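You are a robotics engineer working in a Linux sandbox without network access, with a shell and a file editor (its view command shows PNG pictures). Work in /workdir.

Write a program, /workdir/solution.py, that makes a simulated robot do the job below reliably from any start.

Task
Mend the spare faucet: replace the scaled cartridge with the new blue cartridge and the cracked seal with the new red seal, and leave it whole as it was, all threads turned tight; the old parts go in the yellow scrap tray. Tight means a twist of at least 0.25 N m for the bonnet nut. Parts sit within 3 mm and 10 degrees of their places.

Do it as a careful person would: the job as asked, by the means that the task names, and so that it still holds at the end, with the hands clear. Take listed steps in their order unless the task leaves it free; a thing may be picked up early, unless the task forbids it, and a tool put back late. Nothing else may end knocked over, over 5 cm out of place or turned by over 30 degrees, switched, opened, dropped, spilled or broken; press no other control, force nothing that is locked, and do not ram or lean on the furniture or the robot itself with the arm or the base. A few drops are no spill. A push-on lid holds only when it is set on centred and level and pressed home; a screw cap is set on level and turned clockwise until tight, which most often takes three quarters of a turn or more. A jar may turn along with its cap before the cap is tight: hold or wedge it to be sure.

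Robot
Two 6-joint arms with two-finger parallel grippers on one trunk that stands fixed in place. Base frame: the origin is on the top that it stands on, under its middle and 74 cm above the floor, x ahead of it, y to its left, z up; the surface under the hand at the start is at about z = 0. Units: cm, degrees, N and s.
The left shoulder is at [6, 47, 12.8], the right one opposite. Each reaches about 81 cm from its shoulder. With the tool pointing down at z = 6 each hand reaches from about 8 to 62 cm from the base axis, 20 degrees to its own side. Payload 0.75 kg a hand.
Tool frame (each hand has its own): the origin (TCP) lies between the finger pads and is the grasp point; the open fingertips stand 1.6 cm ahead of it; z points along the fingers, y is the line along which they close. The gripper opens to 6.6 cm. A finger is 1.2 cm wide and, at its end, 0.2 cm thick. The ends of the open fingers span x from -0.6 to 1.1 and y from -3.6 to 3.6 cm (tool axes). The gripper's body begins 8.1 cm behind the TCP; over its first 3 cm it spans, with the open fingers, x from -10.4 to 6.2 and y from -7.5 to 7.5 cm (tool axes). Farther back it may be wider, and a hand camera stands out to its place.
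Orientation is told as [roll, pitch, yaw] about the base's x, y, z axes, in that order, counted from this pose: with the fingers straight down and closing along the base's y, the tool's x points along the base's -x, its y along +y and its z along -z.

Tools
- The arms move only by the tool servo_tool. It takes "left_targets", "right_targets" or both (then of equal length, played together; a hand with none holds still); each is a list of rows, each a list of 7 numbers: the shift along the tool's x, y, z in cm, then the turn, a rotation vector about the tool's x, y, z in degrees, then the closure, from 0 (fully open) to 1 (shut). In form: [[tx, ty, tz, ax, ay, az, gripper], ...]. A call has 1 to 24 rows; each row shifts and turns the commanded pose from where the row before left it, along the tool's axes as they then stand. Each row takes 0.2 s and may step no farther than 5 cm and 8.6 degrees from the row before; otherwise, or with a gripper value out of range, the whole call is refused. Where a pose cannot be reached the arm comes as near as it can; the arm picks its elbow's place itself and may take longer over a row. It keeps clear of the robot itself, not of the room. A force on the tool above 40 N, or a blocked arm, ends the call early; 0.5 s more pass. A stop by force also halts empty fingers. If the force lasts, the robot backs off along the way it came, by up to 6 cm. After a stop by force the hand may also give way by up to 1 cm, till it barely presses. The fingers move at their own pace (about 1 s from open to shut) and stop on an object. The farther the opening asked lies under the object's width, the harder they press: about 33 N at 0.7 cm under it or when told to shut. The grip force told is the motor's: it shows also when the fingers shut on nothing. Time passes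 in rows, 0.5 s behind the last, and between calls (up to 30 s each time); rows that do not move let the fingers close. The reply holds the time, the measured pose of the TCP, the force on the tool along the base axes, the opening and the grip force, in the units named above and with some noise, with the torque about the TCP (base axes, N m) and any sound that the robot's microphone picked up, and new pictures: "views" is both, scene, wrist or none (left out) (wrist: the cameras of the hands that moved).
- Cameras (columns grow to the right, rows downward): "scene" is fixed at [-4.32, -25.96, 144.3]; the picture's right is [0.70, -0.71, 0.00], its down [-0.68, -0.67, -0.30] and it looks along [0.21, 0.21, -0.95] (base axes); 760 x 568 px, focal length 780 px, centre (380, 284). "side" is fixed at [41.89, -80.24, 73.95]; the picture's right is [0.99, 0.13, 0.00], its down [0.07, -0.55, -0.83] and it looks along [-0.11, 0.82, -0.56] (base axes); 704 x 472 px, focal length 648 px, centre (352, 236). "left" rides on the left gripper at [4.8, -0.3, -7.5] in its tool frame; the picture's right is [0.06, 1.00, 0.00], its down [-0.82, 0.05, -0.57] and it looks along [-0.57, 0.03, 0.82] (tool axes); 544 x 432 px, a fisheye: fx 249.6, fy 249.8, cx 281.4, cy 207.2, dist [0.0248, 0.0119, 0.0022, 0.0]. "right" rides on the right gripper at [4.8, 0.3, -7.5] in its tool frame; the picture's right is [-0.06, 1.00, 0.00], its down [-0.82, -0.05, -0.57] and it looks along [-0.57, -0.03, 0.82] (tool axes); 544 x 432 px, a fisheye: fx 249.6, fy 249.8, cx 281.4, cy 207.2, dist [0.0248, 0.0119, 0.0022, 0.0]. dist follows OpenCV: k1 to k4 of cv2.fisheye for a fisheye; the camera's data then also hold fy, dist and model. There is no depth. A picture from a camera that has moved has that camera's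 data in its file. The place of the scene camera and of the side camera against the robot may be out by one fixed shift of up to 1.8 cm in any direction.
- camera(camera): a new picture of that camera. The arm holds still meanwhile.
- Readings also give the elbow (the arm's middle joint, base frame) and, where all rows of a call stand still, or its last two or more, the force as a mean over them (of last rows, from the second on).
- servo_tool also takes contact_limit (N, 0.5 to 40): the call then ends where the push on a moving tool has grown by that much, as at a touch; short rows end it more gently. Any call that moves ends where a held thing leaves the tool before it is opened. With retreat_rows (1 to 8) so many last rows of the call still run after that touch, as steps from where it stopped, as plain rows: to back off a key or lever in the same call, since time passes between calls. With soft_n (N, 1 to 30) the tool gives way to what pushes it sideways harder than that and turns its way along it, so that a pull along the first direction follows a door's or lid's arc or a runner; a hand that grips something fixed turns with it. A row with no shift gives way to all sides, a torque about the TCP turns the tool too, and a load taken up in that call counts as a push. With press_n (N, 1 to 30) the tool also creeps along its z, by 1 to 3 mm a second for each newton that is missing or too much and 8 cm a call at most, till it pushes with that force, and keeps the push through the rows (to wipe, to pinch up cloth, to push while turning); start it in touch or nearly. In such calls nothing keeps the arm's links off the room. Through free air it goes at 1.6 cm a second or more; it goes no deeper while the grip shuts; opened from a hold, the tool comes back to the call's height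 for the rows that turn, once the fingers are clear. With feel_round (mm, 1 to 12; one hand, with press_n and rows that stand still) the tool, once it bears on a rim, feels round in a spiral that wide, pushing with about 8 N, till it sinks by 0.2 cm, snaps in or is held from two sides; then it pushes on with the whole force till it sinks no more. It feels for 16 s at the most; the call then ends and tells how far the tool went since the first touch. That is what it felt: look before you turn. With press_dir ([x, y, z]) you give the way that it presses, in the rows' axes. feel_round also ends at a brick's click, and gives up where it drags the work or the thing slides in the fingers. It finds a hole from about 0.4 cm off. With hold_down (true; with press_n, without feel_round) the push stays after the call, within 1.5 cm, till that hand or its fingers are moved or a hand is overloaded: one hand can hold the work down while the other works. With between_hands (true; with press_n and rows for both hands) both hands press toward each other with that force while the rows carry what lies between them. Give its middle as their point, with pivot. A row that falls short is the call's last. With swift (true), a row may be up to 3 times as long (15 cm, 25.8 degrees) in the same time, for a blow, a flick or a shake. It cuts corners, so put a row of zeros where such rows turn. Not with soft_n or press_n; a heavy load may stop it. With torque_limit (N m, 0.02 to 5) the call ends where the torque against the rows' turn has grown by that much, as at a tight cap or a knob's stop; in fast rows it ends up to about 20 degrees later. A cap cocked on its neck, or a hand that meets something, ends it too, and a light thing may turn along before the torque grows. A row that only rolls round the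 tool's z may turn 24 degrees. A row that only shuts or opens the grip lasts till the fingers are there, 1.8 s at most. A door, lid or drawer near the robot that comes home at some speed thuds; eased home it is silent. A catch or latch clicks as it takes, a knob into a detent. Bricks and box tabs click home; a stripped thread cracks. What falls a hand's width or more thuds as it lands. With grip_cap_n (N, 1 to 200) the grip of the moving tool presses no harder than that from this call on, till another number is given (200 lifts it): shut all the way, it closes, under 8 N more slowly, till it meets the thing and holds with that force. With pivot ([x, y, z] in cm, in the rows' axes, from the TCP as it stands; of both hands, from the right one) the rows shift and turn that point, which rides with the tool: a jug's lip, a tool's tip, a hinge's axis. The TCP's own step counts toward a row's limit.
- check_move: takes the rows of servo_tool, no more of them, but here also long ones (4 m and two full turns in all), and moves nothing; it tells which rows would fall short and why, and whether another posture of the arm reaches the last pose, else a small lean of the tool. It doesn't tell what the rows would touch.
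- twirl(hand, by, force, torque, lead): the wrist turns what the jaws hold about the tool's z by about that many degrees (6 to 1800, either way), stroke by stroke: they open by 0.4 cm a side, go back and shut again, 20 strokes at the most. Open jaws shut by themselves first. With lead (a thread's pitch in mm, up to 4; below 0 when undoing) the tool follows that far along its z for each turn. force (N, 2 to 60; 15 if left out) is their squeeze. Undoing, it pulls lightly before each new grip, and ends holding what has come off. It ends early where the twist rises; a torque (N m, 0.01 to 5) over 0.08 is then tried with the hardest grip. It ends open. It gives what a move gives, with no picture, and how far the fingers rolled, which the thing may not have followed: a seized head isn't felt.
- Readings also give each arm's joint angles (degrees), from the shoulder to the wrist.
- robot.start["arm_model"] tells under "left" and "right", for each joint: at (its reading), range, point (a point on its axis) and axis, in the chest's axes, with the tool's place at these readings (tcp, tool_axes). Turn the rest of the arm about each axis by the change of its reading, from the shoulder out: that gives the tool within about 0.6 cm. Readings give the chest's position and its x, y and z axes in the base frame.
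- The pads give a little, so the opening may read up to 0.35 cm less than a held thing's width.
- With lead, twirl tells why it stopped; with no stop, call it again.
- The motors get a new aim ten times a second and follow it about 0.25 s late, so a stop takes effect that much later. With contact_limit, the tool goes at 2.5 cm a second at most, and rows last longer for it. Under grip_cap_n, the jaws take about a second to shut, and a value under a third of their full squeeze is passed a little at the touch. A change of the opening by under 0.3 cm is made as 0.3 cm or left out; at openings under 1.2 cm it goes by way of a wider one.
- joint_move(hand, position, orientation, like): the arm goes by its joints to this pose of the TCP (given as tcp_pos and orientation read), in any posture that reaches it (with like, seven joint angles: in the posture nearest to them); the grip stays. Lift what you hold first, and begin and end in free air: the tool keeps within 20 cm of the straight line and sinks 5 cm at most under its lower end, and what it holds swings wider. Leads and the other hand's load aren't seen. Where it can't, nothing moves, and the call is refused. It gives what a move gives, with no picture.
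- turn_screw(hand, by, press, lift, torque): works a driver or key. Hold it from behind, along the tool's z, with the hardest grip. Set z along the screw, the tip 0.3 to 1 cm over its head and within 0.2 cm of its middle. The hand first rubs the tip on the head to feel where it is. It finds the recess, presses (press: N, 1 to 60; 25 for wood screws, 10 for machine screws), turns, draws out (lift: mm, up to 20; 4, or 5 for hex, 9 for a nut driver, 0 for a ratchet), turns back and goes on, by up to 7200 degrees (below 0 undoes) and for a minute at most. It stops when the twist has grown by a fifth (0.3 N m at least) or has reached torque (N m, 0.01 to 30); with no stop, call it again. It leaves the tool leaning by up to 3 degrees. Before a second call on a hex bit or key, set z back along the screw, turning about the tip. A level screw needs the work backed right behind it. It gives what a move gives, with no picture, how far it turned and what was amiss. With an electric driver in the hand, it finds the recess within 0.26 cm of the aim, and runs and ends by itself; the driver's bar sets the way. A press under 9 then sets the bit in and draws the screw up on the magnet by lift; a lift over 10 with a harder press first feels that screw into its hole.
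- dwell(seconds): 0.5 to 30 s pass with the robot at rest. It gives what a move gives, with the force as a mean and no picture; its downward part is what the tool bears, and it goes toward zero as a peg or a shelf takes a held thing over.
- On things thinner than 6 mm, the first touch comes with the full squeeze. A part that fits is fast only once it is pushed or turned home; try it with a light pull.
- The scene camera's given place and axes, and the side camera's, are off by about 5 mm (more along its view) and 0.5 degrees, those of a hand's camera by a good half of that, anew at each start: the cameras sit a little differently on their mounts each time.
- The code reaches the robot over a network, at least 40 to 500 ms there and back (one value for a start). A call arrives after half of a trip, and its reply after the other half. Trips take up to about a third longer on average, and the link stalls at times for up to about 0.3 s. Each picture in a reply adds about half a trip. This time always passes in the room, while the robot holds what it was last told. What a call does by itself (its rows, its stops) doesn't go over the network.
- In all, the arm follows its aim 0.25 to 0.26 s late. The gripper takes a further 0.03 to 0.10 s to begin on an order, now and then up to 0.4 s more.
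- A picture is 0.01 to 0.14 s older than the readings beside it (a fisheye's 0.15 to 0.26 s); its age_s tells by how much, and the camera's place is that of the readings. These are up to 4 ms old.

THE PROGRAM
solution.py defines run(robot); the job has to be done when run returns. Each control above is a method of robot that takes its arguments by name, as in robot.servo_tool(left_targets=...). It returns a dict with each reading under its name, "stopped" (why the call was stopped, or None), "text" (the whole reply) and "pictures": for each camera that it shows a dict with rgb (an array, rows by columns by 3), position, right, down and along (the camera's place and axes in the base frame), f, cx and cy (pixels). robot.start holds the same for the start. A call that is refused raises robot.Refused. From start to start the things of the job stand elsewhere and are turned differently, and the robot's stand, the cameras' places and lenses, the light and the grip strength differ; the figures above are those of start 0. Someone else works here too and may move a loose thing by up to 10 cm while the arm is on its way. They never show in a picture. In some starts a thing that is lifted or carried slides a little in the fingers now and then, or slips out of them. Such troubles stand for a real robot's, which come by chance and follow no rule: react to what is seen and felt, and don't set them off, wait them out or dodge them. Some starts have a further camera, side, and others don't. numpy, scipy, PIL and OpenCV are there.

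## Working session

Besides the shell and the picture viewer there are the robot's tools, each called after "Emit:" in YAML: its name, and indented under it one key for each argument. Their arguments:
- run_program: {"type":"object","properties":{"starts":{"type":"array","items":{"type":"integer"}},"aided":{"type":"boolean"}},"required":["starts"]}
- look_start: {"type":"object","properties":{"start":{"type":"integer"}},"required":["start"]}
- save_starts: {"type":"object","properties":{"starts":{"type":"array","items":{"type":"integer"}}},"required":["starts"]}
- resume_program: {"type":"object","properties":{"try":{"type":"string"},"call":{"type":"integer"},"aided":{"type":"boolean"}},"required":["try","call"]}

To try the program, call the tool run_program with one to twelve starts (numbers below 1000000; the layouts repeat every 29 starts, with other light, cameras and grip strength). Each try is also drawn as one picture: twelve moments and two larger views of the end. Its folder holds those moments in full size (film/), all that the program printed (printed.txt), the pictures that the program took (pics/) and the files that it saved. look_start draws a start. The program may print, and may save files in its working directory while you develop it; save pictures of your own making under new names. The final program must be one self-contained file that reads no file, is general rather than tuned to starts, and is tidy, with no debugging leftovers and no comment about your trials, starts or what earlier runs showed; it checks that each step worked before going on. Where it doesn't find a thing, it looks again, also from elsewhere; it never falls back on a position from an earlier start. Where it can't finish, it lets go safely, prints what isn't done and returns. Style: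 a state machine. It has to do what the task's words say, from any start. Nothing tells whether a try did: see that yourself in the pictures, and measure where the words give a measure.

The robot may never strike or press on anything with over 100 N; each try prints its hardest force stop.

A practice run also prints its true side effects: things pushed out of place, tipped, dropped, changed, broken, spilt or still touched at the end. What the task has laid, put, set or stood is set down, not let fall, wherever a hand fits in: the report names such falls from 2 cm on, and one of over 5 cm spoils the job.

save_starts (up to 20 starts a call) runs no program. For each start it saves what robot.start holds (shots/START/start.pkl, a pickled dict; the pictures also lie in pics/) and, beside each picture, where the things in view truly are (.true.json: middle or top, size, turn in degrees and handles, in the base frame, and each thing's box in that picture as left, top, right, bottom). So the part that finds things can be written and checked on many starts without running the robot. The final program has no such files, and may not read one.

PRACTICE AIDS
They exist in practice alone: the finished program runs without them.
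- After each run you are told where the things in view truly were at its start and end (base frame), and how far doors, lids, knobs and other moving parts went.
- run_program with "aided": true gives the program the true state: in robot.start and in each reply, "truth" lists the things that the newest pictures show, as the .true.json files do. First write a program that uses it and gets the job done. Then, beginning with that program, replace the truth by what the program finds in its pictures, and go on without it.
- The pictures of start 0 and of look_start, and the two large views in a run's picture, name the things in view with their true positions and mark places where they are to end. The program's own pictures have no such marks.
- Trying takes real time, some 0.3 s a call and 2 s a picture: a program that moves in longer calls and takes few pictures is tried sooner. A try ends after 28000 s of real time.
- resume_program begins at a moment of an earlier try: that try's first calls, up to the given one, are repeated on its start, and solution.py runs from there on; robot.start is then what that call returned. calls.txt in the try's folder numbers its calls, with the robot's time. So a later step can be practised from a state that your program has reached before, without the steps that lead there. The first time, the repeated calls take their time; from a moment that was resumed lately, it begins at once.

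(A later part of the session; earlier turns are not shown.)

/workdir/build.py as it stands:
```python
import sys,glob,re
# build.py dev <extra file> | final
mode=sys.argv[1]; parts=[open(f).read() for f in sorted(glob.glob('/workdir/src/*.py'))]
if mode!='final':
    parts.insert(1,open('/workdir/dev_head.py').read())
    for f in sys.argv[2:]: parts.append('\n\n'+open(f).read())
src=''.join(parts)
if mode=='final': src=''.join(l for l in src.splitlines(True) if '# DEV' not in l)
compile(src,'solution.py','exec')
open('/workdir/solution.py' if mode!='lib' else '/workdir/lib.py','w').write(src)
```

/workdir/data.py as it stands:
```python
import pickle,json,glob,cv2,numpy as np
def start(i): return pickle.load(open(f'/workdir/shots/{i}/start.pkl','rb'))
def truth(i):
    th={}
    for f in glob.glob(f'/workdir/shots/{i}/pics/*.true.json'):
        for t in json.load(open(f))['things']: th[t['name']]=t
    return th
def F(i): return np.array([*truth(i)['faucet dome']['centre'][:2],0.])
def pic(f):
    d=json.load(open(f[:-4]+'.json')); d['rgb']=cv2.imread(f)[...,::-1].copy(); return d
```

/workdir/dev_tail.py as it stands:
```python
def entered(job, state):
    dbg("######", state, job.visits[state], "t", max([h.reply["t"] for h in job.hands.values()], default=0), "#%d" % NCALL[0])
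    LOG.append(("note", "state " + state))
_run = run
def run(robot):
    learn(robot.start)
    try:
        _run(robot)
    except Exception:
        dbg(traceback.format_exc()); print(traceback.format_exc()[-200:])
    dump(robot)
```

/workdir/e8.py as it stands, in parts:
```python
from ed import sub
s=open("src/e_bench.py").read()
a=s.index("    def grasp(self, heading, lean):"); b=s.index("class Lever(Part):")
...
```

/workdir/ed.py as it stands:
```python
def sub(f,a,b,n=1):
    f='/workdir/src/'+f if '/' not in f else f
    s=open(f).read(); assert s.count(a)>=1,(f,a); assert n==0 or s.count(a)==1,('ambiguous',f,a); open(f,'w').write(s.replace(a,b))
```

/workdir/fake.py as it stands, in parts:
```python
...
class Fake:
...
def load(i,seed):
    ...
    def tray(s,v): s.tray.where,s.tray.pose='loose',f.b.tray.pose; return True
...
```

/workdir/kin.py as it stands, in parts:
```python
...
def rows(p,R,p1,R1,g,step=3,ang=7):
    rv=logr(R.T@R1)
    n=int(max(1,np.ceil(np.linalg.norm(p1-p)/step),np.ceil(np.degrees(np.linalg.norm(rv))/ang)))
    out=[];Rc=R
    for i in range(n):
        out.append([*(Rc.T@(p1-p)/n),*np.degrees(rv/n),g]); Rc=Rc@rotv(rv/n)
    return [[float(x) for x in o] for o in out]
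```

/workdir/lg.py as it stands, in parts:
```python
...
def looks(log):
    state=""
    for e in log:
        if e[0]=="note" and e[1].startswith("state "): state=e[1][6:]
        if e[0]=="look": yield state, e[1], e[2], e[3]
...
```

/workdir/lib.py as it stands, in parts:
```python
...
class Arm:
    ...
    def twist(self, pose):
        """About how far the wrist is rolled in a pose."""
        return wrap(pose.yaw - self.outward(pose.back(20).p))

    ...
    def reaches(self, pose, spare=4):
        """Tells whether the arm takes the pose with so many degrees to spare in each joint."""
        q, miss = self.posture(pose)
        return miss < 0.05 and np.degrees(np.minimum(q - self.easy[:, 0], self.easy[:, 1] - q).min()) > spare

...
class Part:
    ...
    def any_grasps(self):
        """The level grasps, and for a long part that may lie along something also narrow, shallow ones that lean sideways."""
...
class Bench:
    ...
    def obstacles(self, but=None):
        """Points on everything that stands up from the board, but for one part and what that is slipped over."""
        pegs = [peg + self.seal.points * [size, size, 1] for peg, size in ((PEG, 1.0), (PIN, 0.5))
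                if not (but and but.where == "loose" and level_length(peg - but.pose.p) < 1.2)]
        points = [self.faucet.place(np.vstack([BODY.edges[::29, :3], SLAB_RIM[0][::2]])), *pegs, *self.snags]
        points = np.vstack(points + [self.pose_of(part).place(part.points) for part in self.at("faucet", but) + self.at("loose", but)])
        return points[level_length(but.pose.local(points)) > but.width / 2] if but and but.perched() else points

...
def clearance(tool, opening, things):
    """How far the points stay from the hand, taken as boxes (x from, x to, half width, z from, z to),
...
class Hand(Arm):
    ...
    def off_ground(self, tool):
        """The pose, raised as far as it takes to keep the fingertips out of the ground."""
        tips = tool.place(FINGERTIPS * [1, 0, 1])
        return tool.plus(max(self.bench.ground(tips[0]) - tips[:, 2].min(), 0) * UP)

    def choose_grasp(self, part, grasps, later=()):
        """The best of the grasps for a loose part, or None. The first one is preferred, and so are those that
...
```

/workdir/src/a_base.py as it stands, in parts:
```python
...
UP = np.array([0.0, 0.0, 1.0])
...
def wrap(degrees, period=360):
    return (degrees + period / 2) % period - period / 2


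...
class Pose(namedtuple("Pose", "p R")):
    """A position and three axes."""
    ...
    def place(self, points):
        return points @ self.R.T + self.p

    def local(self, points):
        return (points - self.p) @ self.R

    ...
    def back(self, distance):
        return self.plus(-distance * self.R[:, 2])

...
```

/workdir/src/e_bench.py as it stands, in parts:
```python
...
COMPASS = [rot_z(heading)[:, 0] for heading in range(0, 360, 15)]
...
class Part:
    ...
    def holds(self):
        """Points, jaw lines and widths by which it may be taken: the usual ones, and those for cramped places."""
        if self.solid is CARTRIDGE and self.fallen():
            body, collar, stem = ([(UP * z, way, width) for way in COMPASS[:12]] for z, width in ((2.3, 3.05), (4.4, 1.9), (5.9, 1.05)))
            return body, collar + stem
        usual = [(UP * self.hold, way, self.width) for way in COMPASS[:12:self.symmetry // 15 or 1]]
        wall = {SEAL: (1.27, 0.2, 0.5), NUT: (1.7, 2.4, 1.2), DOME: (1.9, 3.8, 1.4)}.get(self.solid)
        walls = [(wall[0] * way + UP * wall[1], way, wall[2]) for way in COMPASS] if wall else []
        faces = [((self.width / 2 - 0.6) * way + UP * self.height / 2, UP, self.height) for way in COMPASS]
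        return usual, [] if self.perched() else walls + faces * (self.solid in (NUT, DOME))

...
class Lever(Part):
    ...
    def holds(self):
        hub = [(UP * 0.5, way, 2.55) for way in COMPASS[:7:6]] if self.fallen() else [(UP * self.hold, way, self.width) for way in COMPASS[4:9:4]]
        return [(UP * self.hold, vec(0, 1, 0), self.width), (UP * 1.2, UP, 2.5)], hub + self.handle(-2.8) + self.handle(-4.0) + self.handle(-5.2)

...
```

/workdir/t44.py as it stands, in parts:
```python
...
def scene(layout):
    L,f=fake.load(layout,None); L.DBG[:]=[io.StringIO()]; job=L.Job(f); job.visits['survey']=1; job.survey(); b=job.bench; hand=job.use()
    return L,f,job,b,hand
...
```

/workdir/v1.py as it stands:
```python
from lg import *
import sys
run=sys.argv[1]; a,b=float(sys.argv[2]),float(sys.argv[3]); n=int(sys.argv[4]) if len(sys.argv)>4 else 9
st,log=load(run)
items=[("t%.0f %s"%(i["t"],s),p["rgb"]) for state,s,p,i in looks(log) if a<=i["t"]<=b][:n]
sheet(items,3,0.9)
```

```bash
cd /workdir; cat > t55.py <<'EOF'
import fake, numpy as np, io
from t44 import scene
from lg import load, looks
for run,layout,t0,name in (('021_start341',341%29,645,'lever'),('021_start338',338%29,60,'lever'),('021_start340',340%29,300,'old_cartridge')):
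    L,f,job,b,hand=scene(layout)
    st,log=load(run); i=[i for s,sd,p,i in looks(log) if i['t']>t0 and i['parts'][getattr(b,name).name][1]][0]
    for p in b.parts:
        w,pose=i['parts'][p.name]; p.where,p.pose=w,(L.Pose(*pose) if pose else None)
    part=getattr(b,name); part.where='loose'
    print(run,part.pose.place(part.middle),part.pose.yaw,part.pose.tilt)
    for h in job.hands.values():
        h.may_pass=lambda poses:True
        g=h.choose_grasp(part,part.any_grasps())
        print(h.side, None if g is None else (g.place(part.pad).round(2),g.width,(part.pose@g).yaw,(part.pose@g).tilt,L.clearance(part.pose@g,g.opening,b.obstacles(part))))
EOF
OMP_NUM_THREADS=1 python3 t55.py; awk '/FELL/{on=1} on' runs/021_start340/dbg.txt | grep -v "marks\|check \|mount\|settle" | cut -c1-170 | grep "FELL\|TROUBLE\|SEARCH\|== \|chose" | head -60
```

```text
021_start341 [ 1.94 17.66  2.  ] -181.102129322081 89.88355777190174
left (array([-0. , -0. ,  0.5]), 2.55, np.float64(-2.3409559526744204), np.float64(149.99999999999997), np.float64(1.5963116628891254))
right None
021_start338 [-16.57  10.42   0.73] -215.66590949009418 178.3386738430238
left (array([-3.98, -0.  ,  1.19]), 1.7800000000000002, np.float64(-215.66590949009426), np.float64(149.99999999999991), np.float64(1.0341559898989747))
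right None
FELL ('scaled cartridge', 'scrap_cartridge', 'long', 0.2) [ 2.13  5.78 19.7 ] 0.0
TROUBLE scrap_cartridge the scaled cartridge slipped from the hand
== find scaled cartridge t 205.7 #131 l [ 2.06  5.79 19.68] h-76 l24 w 2.2 F [11.3, -13.1, 3.9] -0.03
  chose 0 of 45 room 7.0 twist 0
  SEARCH scaled cartridge 4 1 0.14 [-0.85  6.98  5.18] -153/90 0 T [ 3.58 12.09  0.3 ] -35/90
  chose 5 of 45 room 9.9 twist 0
  SEARCH scaled cartridge 4 1 0.24 [-1.93  1.97 12.26] 8/99 1 T [ 3.58 12.09  0.3 ] -35/90
  chose 8 of 45 room 9.9 twist 7
  SEARCH scaled cartridge 4 2 0.23 [-1.87  2.4  12.31] 11/98 True T [ 3.58 12.09  0.3 ] -35/90
  chose 2 of 45 room 9.9 twist 11
  SEARCH scaled cartridge 18 1 0.36 [ 5.88 10.72  2.4 ] -217/90 0 T [ 3.58 12.09  0.3 ] -35/90
  chose 0 of 45 room 9.1 twist 0
  SEARCH scaled cartridge 4 1 0.53 [ 4.89 11.5   3.14] -32/82 1 T [ 3.58 12.09  0.3 ] -35/90
  chose 1 of 45 room 7.6 twist 39
  SEARCH scaled cartridge 4 2 0.57 [ 5.39 11.26  2.17] -36/91 True T [ 3.58 12.09  0.3 ] -35/90
TROUBLE scrap_cartridge the left hand cannot get at the scaled cartridge
== find scaled cartridge t 141.5 #145 r [-10.43 -37.72  26.15] h0 l1 w 5.9 F [0.4, 0.2, -5.0] -0.01
  chose 5 of 45 room 5.3 twist 0
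  SEARCH scaled cartridge 4 1 0.52 [ 5.02 10.77  2.36] -34/90 0 T [ 3.58 12.09  0.3 ] -35/90
  chose 6 of 45 room 4.1 twist 45
  SEARCH scaled cartridge 4 2 0.48 [ 5.12 10.83  2.36] -33/90 0 T [ 3.58 12.09  0.3 ] -35/90
  chose 7 of 45 room 4.2 twist 45
  SEARCH scaled cartridge 4 3 0.46 [ 5.25 11.17  2.33] -35/90 0 T [ 3.58 12.09  0.3 ] -35/90
TROUBLE scrap_cartridge the right hand cannot get at the scaled cartridge
== find scaled cartridge t 232.0 #152 l [-10.09  46.43  26.1 ] h0 l1 w 6.6 F [4.7, -1.9, 3.8] -0.01
  chose 0 of 45 room 9.4 twist 0
  SEARCH scaled cartridge 4 1 0.48 [ 4.98 11.37  2.86] -33/82 1 T [ 3.58 12.09  0.3 ] -35/90
  chose 1 of 45 room 7.5 twist 39
  SEARCH scaled cartridge 4 2 0.54 [ 5.27 11.24  2.34] -36/90 0 T [ 3.58 12.09  0.3 ] -35/90
TROUBLE scrap_cartridge the left hand cannot get at the scaled cartridge
== find scaled cartridge t 250.1 #157 r [-10.45 -37.87  25.74] h0 l1 w 6.6 F [4.3, 0.7, 3.4] -0.05
  chose 5 of 45 room 5.2 twist 0
  SEARCH scaled cartridge 4 1 0.50 [ 5.08 10.82  2.35] -33/90 0 T [ 3.58 12.09  0.3 ] -35/90
  chose 6 of 45 room 4.2 twist 45
  SEARCH scaled cartridge 4 2 0.48 [ 5.29 11.11  2.41] -34/90 0 T [ 3.58 12.09  0.3 ] -35/90
  chose 7 of 45 room 4.3 twist 45
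  SEARCH scaled cartridge 4 3 0.40 [ 5.28 11.19  2.33] -35/90 0 T [ 3.58 12.09  0.3 ] -35/90
TROUBLE scrap_cartridge the right hand cannot get at the scaled cartridge
== find scaled cartridge t 260.9 #164 l [-9.66 46.22 25.98] h0 l1 w 6.6 F [4.3, -1.8, 4.0] 0.02
  chose 0 of 45 room 9.4 twist 0
  SEARCH scaled cartridge 4 1 0.55 [ 5.2  11.14  2.37] -33/90 0 T [ 3.58 12.09  0.3 ] -35/90
  chose 1 of 45 room 7.4 twist 39
  SEARCH scaled cartridge 4 2 0.51 [ 5.33 11.24  2.23] -35/90 True T [ 3.58 12.09  0.3 ] -35/90
TROUBLE scrap_cartridge the left hand cannot get at the scaled cartridge
== find scaled cartridge t 278.9 #169 r [-10.47 -37.73  25.94] h0 l1 w 6.6 F [3.9, 1.4, 3.6] 0.02
  chose 5 of 45 room 5.2 twist 0
  SEARCH scaled cartridge 4 1 0.51 [ 5.04 10.84  2.36] -33/90 0 T [ 3.58 12.09  0.3 ] -35/90
  chose 6 of 45 room 4.2 twist 45
  SEARCH scaled cartridge 4 2 0.50 [ 5.13 10.85  2.33] -33/90 0 T [ 3.58 12.09  0.3 ] -35/90
TROUBLE scrap_cartridge the right hand cannot get at the scaled cartridge
== find scaled cartridge t 292.4 #174 l [-10.27  46.43  26.  ] h0 l1 w 6.6 F [4.7, -1.8, 3.3] 0.03
  chose 0 of 45 room 9.2 twist 0
  SEARCH scaled cartridge 4 1 0.44 [ 5.18 11.14  2.32] -36/87 1 T [ 3.58 12.09  0.3 ] -35/90
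  chose 1 of 45 room 7.4 twist 39
  SEARCH scaled cartridge 4 2 0.50 [ 5.26 11.23  2.35] -35/90 0 T [ 3.58 12.09  0.3 ] -35/90
TROUBLE scrap_cartridge the left hand cannot get at the scaled cartridge
== find scaled cartridge t 305.0 #179 r [-10.77 -37.78  25.76] h0 l2 w 6.6 F [5.6, 1.2, 4.6] -0.01
  chose 5 of 45 room 5.2 twist 0
  SEARCH scaled cartridge 4 1 0.51 [ 5.03 10.84  2.35] -33/90 0 T [ 3.58 12.09  0.3 ] -35/90
  chose 6 of 45 room 4.2 twist 45Traceback (most recent call last):
  File "/workdir/t55.py", line 5, in <module>
    L,f,job,b,hand=scene(layout)
                   ~~~~~^^^^^^^^
  File "/workdir/t44.py", line 5, in scene
    L,f=fake.load(layout,None); L.DBG[:]=[io.StringIO()]; job=L.Job(f); job.visits['survey']=1; job.survey(); b=job.bench; hand=job.use()
                                                                                                ~~~~~~~~~~^^
  File "/workdir/solution.py", line 1993, in survey
    hand.find(bench.cartridge)
    ~~~~~~~~~^^^^^^^^^^^^^^^^^
  File "/workdir/solution.py", line 1534, in find
    if last and self.confirm(part, last[0]):
                ~~~~~~~~~~~~^^^^^^^^^^^^^^^
TypeError: Hand.confirm() missing 1 required positional argument: 'kind'
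```

```bash
cd /workdir; grep -n "confirm" fake.py; python3 v1.py 021_start340 213 232 6
```

```text
116:    L.Search=L.TopSearch=Search; L.Hand.confirm.__defaults__=(Search,)
```

View /workdir/pics/m.png

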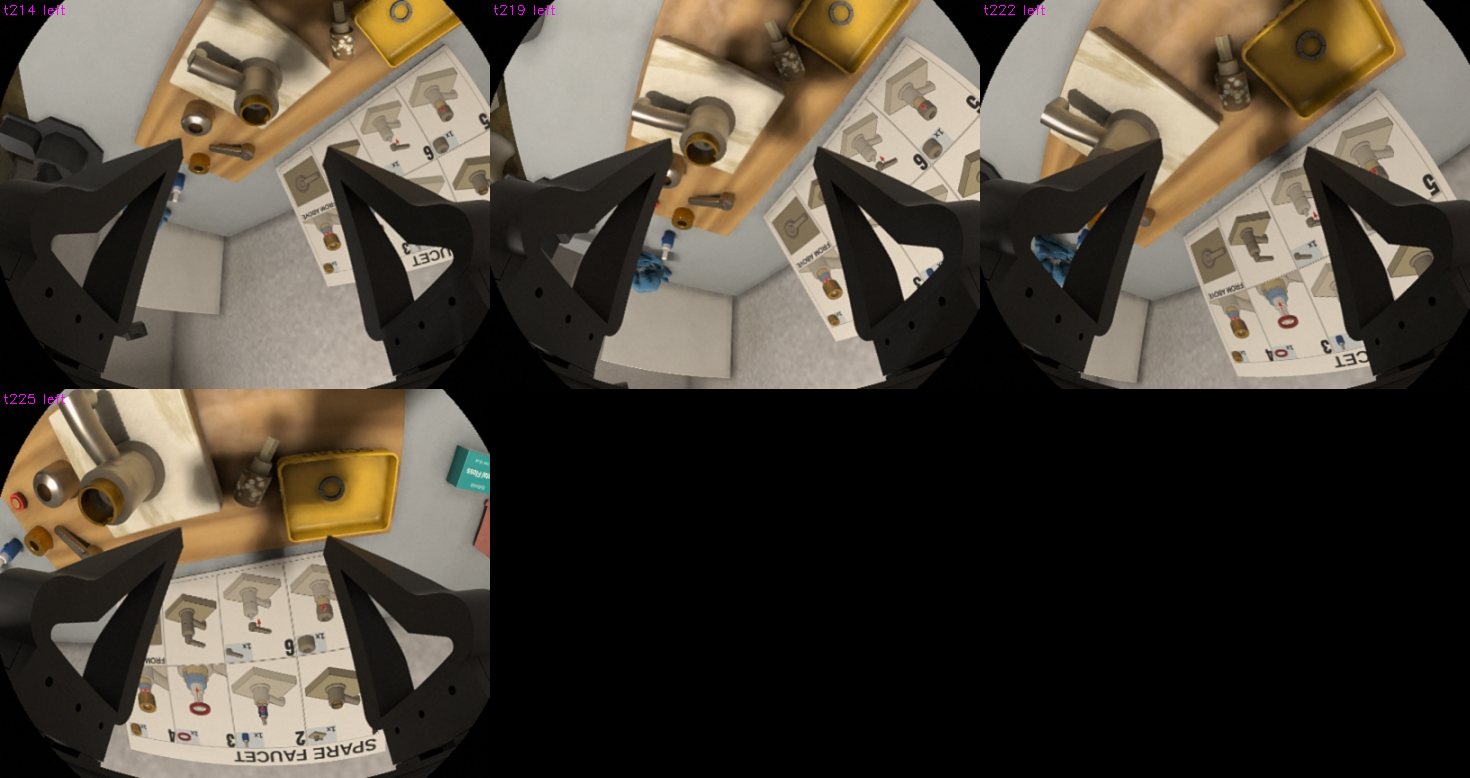

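```bash
cd /workdir; sed -i 's/__defaults__=(Search,)/__defaults__=(Search,())/' fake.py; cat > t55.py <<'EOF'
import fake, numpy as np, io
from t44 import scene
from lg import load, looks
np.set_printoptions(precision=2,suppress=True)
for run,layout,t0,name in (('021_start340',340%29,240,'old_cartridge'),):
    L,f,job,b,hand=scene(layout)
    st,log=load(run); i=[i for s,sd,p,i in looks(log) if i['t']>t0 and i['parts'][getattr(b,name).name][1]][0]
    for p in b.parts:
        w,pose=i['parts'][p.name]; p.where,p.pose=w,(L.Pose(*pose) if pose else None)
    part=getattr(b,name); part.where='loose'
    print(run,part.pose.place(part.middle),part.pose.yaw,part.pose.tilt,b.tray.pose.p)
    h=job.hands['left']; h.may_pass=lambda poses:True
    things=b.obstacles(part); rows=[]
    for g in part.any_grasps():
        tool=h.off_ground(part.pose@g); c=L.clearance(tool,g.opening,things)
        rows.append((c,g.place(part.pad)[2],g.opening,tool.yaw,180-tool.tilt,h.twist(tool),[h.reaches(tool.back(u)) for u in (0,5)]))
    for r in sorted(rows,key=lambda r:-r[0])[:14]: print('room %.2f z %.1f open %.1f yaw %.0f lean %.0f twist %.0f'%r[:6],r[6])
    print(h.choose_grasp(part,part.any_grasps()))
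EOF
OMP_NUM_THREADS=1 python3 t55.py; awk '/FELL/{on=1} on' runs/021_start340/dbg.txt | grep  "check " | cut -c1-260 | sed -n 6,14p
```

```text
021_start340 [ 5.39 11.26  2.17] -35.68582030557458 91.03254626003243 [ 7.99 20.59  0.65]
room 0.10 z 2.3 open 3.8 yaw -215 lean 15 twist -166 [np.True_, np.False_]
room 0.09 z 2.3 open 3.8 yaw -215 lean 15 twist -166 [np.True_, np.False_]
room 0.05 z 2.3 open 3.8 yaw -35 lean 0 twist 15 [np.True_, np.True_]
room 0.04 z 2.3 open 3.8 yaw -35 lean 0 twist 16 [np.True_, np.True_]
room 0.00 z 2.3 open 3.8 yaw -35 lean 15 twist 14 [np.True_, np.False_]
room 0.00 z 2.3 open 4.4 yaw -35 lean 15 twist 17 [np.True_, np.True_]
room 0.00 z 2.3 open 4.4 yaw -215 lean 15 twist -166 [np.True_, np.False_]
room 0.00 z 2.3 open 4.4 yaw -35 lean 0 twist 16 [np.True_, np.True_]
room 0.00 z 2.3 open 4.4 yaw -215 lean 0 twist -164 [np.True_, np.True_]
room 0.00 z 2.3 open 4.4 yaw -35 lean 15 twist 14 [np.True_, np.False_]
room 0.00 z 2.3 open 4.4 yaw -215 lean 15 twist -163 [np.True_, np.True_]
room 0.00 z 2.3 open 4.4 yaw -35 lean 30 twist 19 [np.True_, np.True_]
room 0.00 z 2.3 open 4.4 yaw -215 lean 30 twist -167 [np.False_, np.False_]
room 0.00 z 2.3 open 4.4 yaw -215 lean 30 twist -161 [np.True_, np.True_]
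None
  check [ 2.12 12.25 18.25] every row is in reach
  check [ 1.62  5.4  16.95] every row is in reach
  check [ 5.3   3.8  16.95] every row is in reach
  check [-1.33  8.19 16.95] every row is in reach
  check [ 3.41 13.37 18.25] every row is in reach
  check [ 2.21 12.11 18.25] every row is in reach
  check [ 1.5   5.37 16.95] every row is in reach
  check [ 5.36  3.85 16.95] every row is in reach
  check [-1.16  8.47 16.95] every row is in reach
```

```bash
cd /workdir; cat > e10.py <<'EOF'
from ed import sub
sub('e_bench.py','''            body, collar, stem = ([(UP * z, way, width) for way in COMPASS[:12]] for z, width in ((2.3, 3.05), (4.4, 1.9), (5.9, 1.05)))
            return body, collar + stem
''','''            holds = [(UP * z, way, width) for z, width in ((2.3, 3.05), (1.0, 3.05), (4.4, 1.9), (5.9, 1.05)) for way in COMPASS[:12]]
            return holds[:12], holds[12:]
''')
EOF
PYTHONPATH=. python3 e10.py; python3 build.py lib; python3 build.py dev dev_tail.py; OMP_NUM_THREADS=1 python3 t55.py | head -5; tail -8 t44.py; time OMP_NUM_THREADS=1 python3 t44.py 16 v | cut -c1-200
```

```text
021_start340 [ 5.39 11.26  2.17] -35.68582030557458 91.03254626003243 [ 7.99 20.59  0.65]
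room 0.10 z 2.3 open 3.8 yaw -215 lean 15 twist -166 [np.True_, np.False_]
room 0.09 z 2.3 open 3.8 yaw -215 lean 15 twist -166 [np.True_, np.False_]
room 0.05 z 2.3 open 3.8 yaw -35 lean 0 twist 15 [np.True_, np.True_]
room 0.04 z 2.3 open 3.8 yaw -35 lean 0 twist 16 [np.True_, np.True_]
    return out
if __name__=='__main__':
    from multiprocessing import Pool
    from collections import Counter
    res=sum(Pool(2).map(one,[0,1,2,3]),[])
    for name in dict.fromkeys(r[0] for r in res): print(name,dict(Counter(r[1] for r in res if r[0]==name)))
    for r in res:
        if r[1] is None: print(r)
lever {'own': 62, 'other': 2}
dome {'own': 61, 'other': 3}
bonnet nut {'own': 59, 'other': 4, None: 1}
cracked seal {'own': 60, 'other': 3, None: 1}
scaled cartridge {'own': 60, None: 3, 'other': 1}
new cartridge {'own': 63, None: 1}
new seal {'own': 63, 'other': 1}
('scaled cartridge', None, 0, [9.3, 28.7, 2.4], -184, 90)
('bonnet nut', None, 3, [7.1, 23.9, 2.6], -74, 180)
('cracked seal', None, 3, [-3.5, 13.6, 1.1], -208, 0)
('scaled cartridge', None, 3, [9.1, 0.6, 2.4], 85, 90)
('scaled cartridge', None, 3, [8.9, 1.0, 2.4], 84, 90)
('new cartridge', None, 3, [-13.1, -4.1, 1.5], -116, 90)
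real	0m29.547s
user	0m52.177s
sys	0m1.594s
```

```bash
cd /workdir; cat >> t55.py <<'EOF'
    vec=L.vec
    def blockers(tool,opening):
        half=opening/2
        B=vec([-0.3, 1.0, half + 0.55, 1.1, 1.6], [-0.4, 1.0, half + 0.9, 0.6, 1.1],[-0.6, 1.1, half + 1.35, -0.1, 0.6], [-0.8, 1.2, half + 1.85, -0.9, -0.1],[-1.5, 1.8, half + 3.0, -2.8, -0.9], [-2.5, 2.5, half + 4.2, -8.1, -2.8],[2.5, 6.4, 2.2, -8.1, -7.0], [-10.4, 6.2, 7.5, -18.0, -8.1])
        X=tool.local(things); out=[]
        for k,bx in enumerate(B):
            m=(X[:,0]>bx[0])&(X[:,0]<bx[1])&(abs(X[:,1])<bx[2])&(X[:,2]>bx[3])&(X[:,2]<bx[4])
            if m.any(): out.append((k,things[m][0].round(1).tolist(),X[m][0].round(1).tolist()))
        return out
    for g in part.any_grasps():
        tool=h.off_ground(part.pose@g)
        if abs(L.wrap(tool.yaw+35))<3 and 180-tool.tilt<2: print('z %.1f open %.1f'%(g.place(part.pad)[2],g.opening),tool.p,blockers(tool,g.opening))
EOF
OMP_NUM_THREADS=1 python3 t55.py | tail -9 | cut -c1-250; grep -n "FINGER\b" src/a_base.py; sed -n 180,215p src/a_base.py
```

```text
z 5.9 open 2.2 [ 2.44 13.31  2.9 ] [(1, [3.2, 14.2, 2.0], [-0.1, 1.1, 0.9]), (3, [3.3, 14.2, 3.2], [-0.2, 1.2, -0.3])]
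z 2.3 open 3.8 [ 5.39 11.26  3.26] []
z 2.3 open 3.8 [ 5.39 11.26  3.26] []
z 1.0 open 3.8 [ 6.46 10.52  3.28] [(3, [5.1, 7.5, 3.7], [-0.6, -3.3, -0.4])]
z 1.0 open 3.8 [ 6.46 10.52  3.28] [(3, [5.1, 7.5, 3.7], [-0.6, -3.3, -0.4])]
z 4.4 open 2.7 [ 3.67 12.46  3.22] [(2, [3.9, 14.2, 3.2], [0.8, 1.5, 0.0])]
z 4.4 open 2.7 [ 3.67 12.46  3.22] [(2, [3.9, 14.2, 3.2], [0.8, 1.5, 0.0])]
z 5.9 open 1.9 [ 2.44 13.31  3.2 ] [(0, [3.2, 14.2, 2.0], [-0.1, 1.1, 1.2]), (2, [3.3, 14.2, 3.2], [-0.2, 1.2, 0.0])]
z 5.9 open 1.9 [ 2.44 13.31  3.2 ] [(0, [3.2, 14.2, 2.0], [-0.1, 1.1, 1.2]), (2, [3.3, 14.2, 3.2], [-0.2, 1.2, 0.0])]
185:FINGER = np.array([[1.108, 1.6, -0.501], [0.876, 0.0, 1.614], [-0.161, 0.0, 1.617], [-0.722, 0.052, -1.141]])
234:            back, tip, heel, root = self.posed(mount).project((FINGER + [0, width / 2, 0]) * [1, sign, 1])
279:        corner = (FINGER + [0, width / 2, 0]) * [1, sign, 1]
    top = np.maximum(strength - 0.4 * strength.max(1, keepdims=True), 0) * (strength > 0)
    return (top * steps).sum(1) / (top.sum(1) + 1e-6)


# One finger's corners in the tool frame, y counted outward from its pad: back, tip, tip, pad's edge.
FINGER = np.array([[1.108, 1.6, -0.501], [0.876, 0.0, 1.614], [-0.161, 0.0, 1.617], [-0.722, 0.052, -1.141]])


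class View:
    """One picture, the maps drawn from it, and its camera (axes: right, down, along)."""

    def __init__(self, picture):
        axes = np.array([picture["right"], picture["down"], picture["along"]], float).T
        self.pose = Pose(vec(*picture["position"]), nearest_rotation(axes))
        self.focal = vec(picture["f"], picture.get("fy", picture["f"]))
        self.centre = vec(picture["cx"], picture["cy"]) - 0.5
        self.dist = picture.get("dist")
        self.rgb = np.asarray(picture["rgb"], np.float32)
        self.crisp, self.soft = (cv2.GaussianBlur(self.rgb, (0, 0), blur) for blur in (0.7, 1.0))
        red, green, blue = cv2.split(self.soft)
        self.value = np.maximum(np.maximum(red, green), blue)
        self.warmth = (red - blue) / (red + blue + 20)
        level = np.percentile(self.value[::6, ::6], 85)
        dark = (self.value < 22) | ((self.value < 0.3 * level) & (self.warmth < 0.25))
        self.lit = 1 - cv2.dilate(dark.astype(np.uint8), np.ones((5, 5), np.uint8)).astype(np.float32)
        self.clear, self.cell = np.ones_like(self.value), 0.01
        self._find_edges(self.soft, 1.0)

    def _find_edges(self, image, least_noise):
        gx, gy = (cv2.Sobel(image, -1, *way, scale=0.125) for way in ((1, 0), (0, 1)))
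        xx, yy, xy = (cv2.GaussianBlur((a * b).sum(-1), (0, 0), 0.8) for a, b in ((gx, gx), (gy, gy), (gx, gy)))
        self.noise = max(least_noise, 1.5 * float(np.sqrt(np.percentile((xx + yy)[::4, ::4], 55))))
        self.grain = np.dstack([xx - yy, 2 * xy]) / (xx + yy + (1.5 * self.noise) ** 2)[..., None]

    def bold(self, known):
        """The same view, in which only strong edges count, and none that run through the known points."""
```

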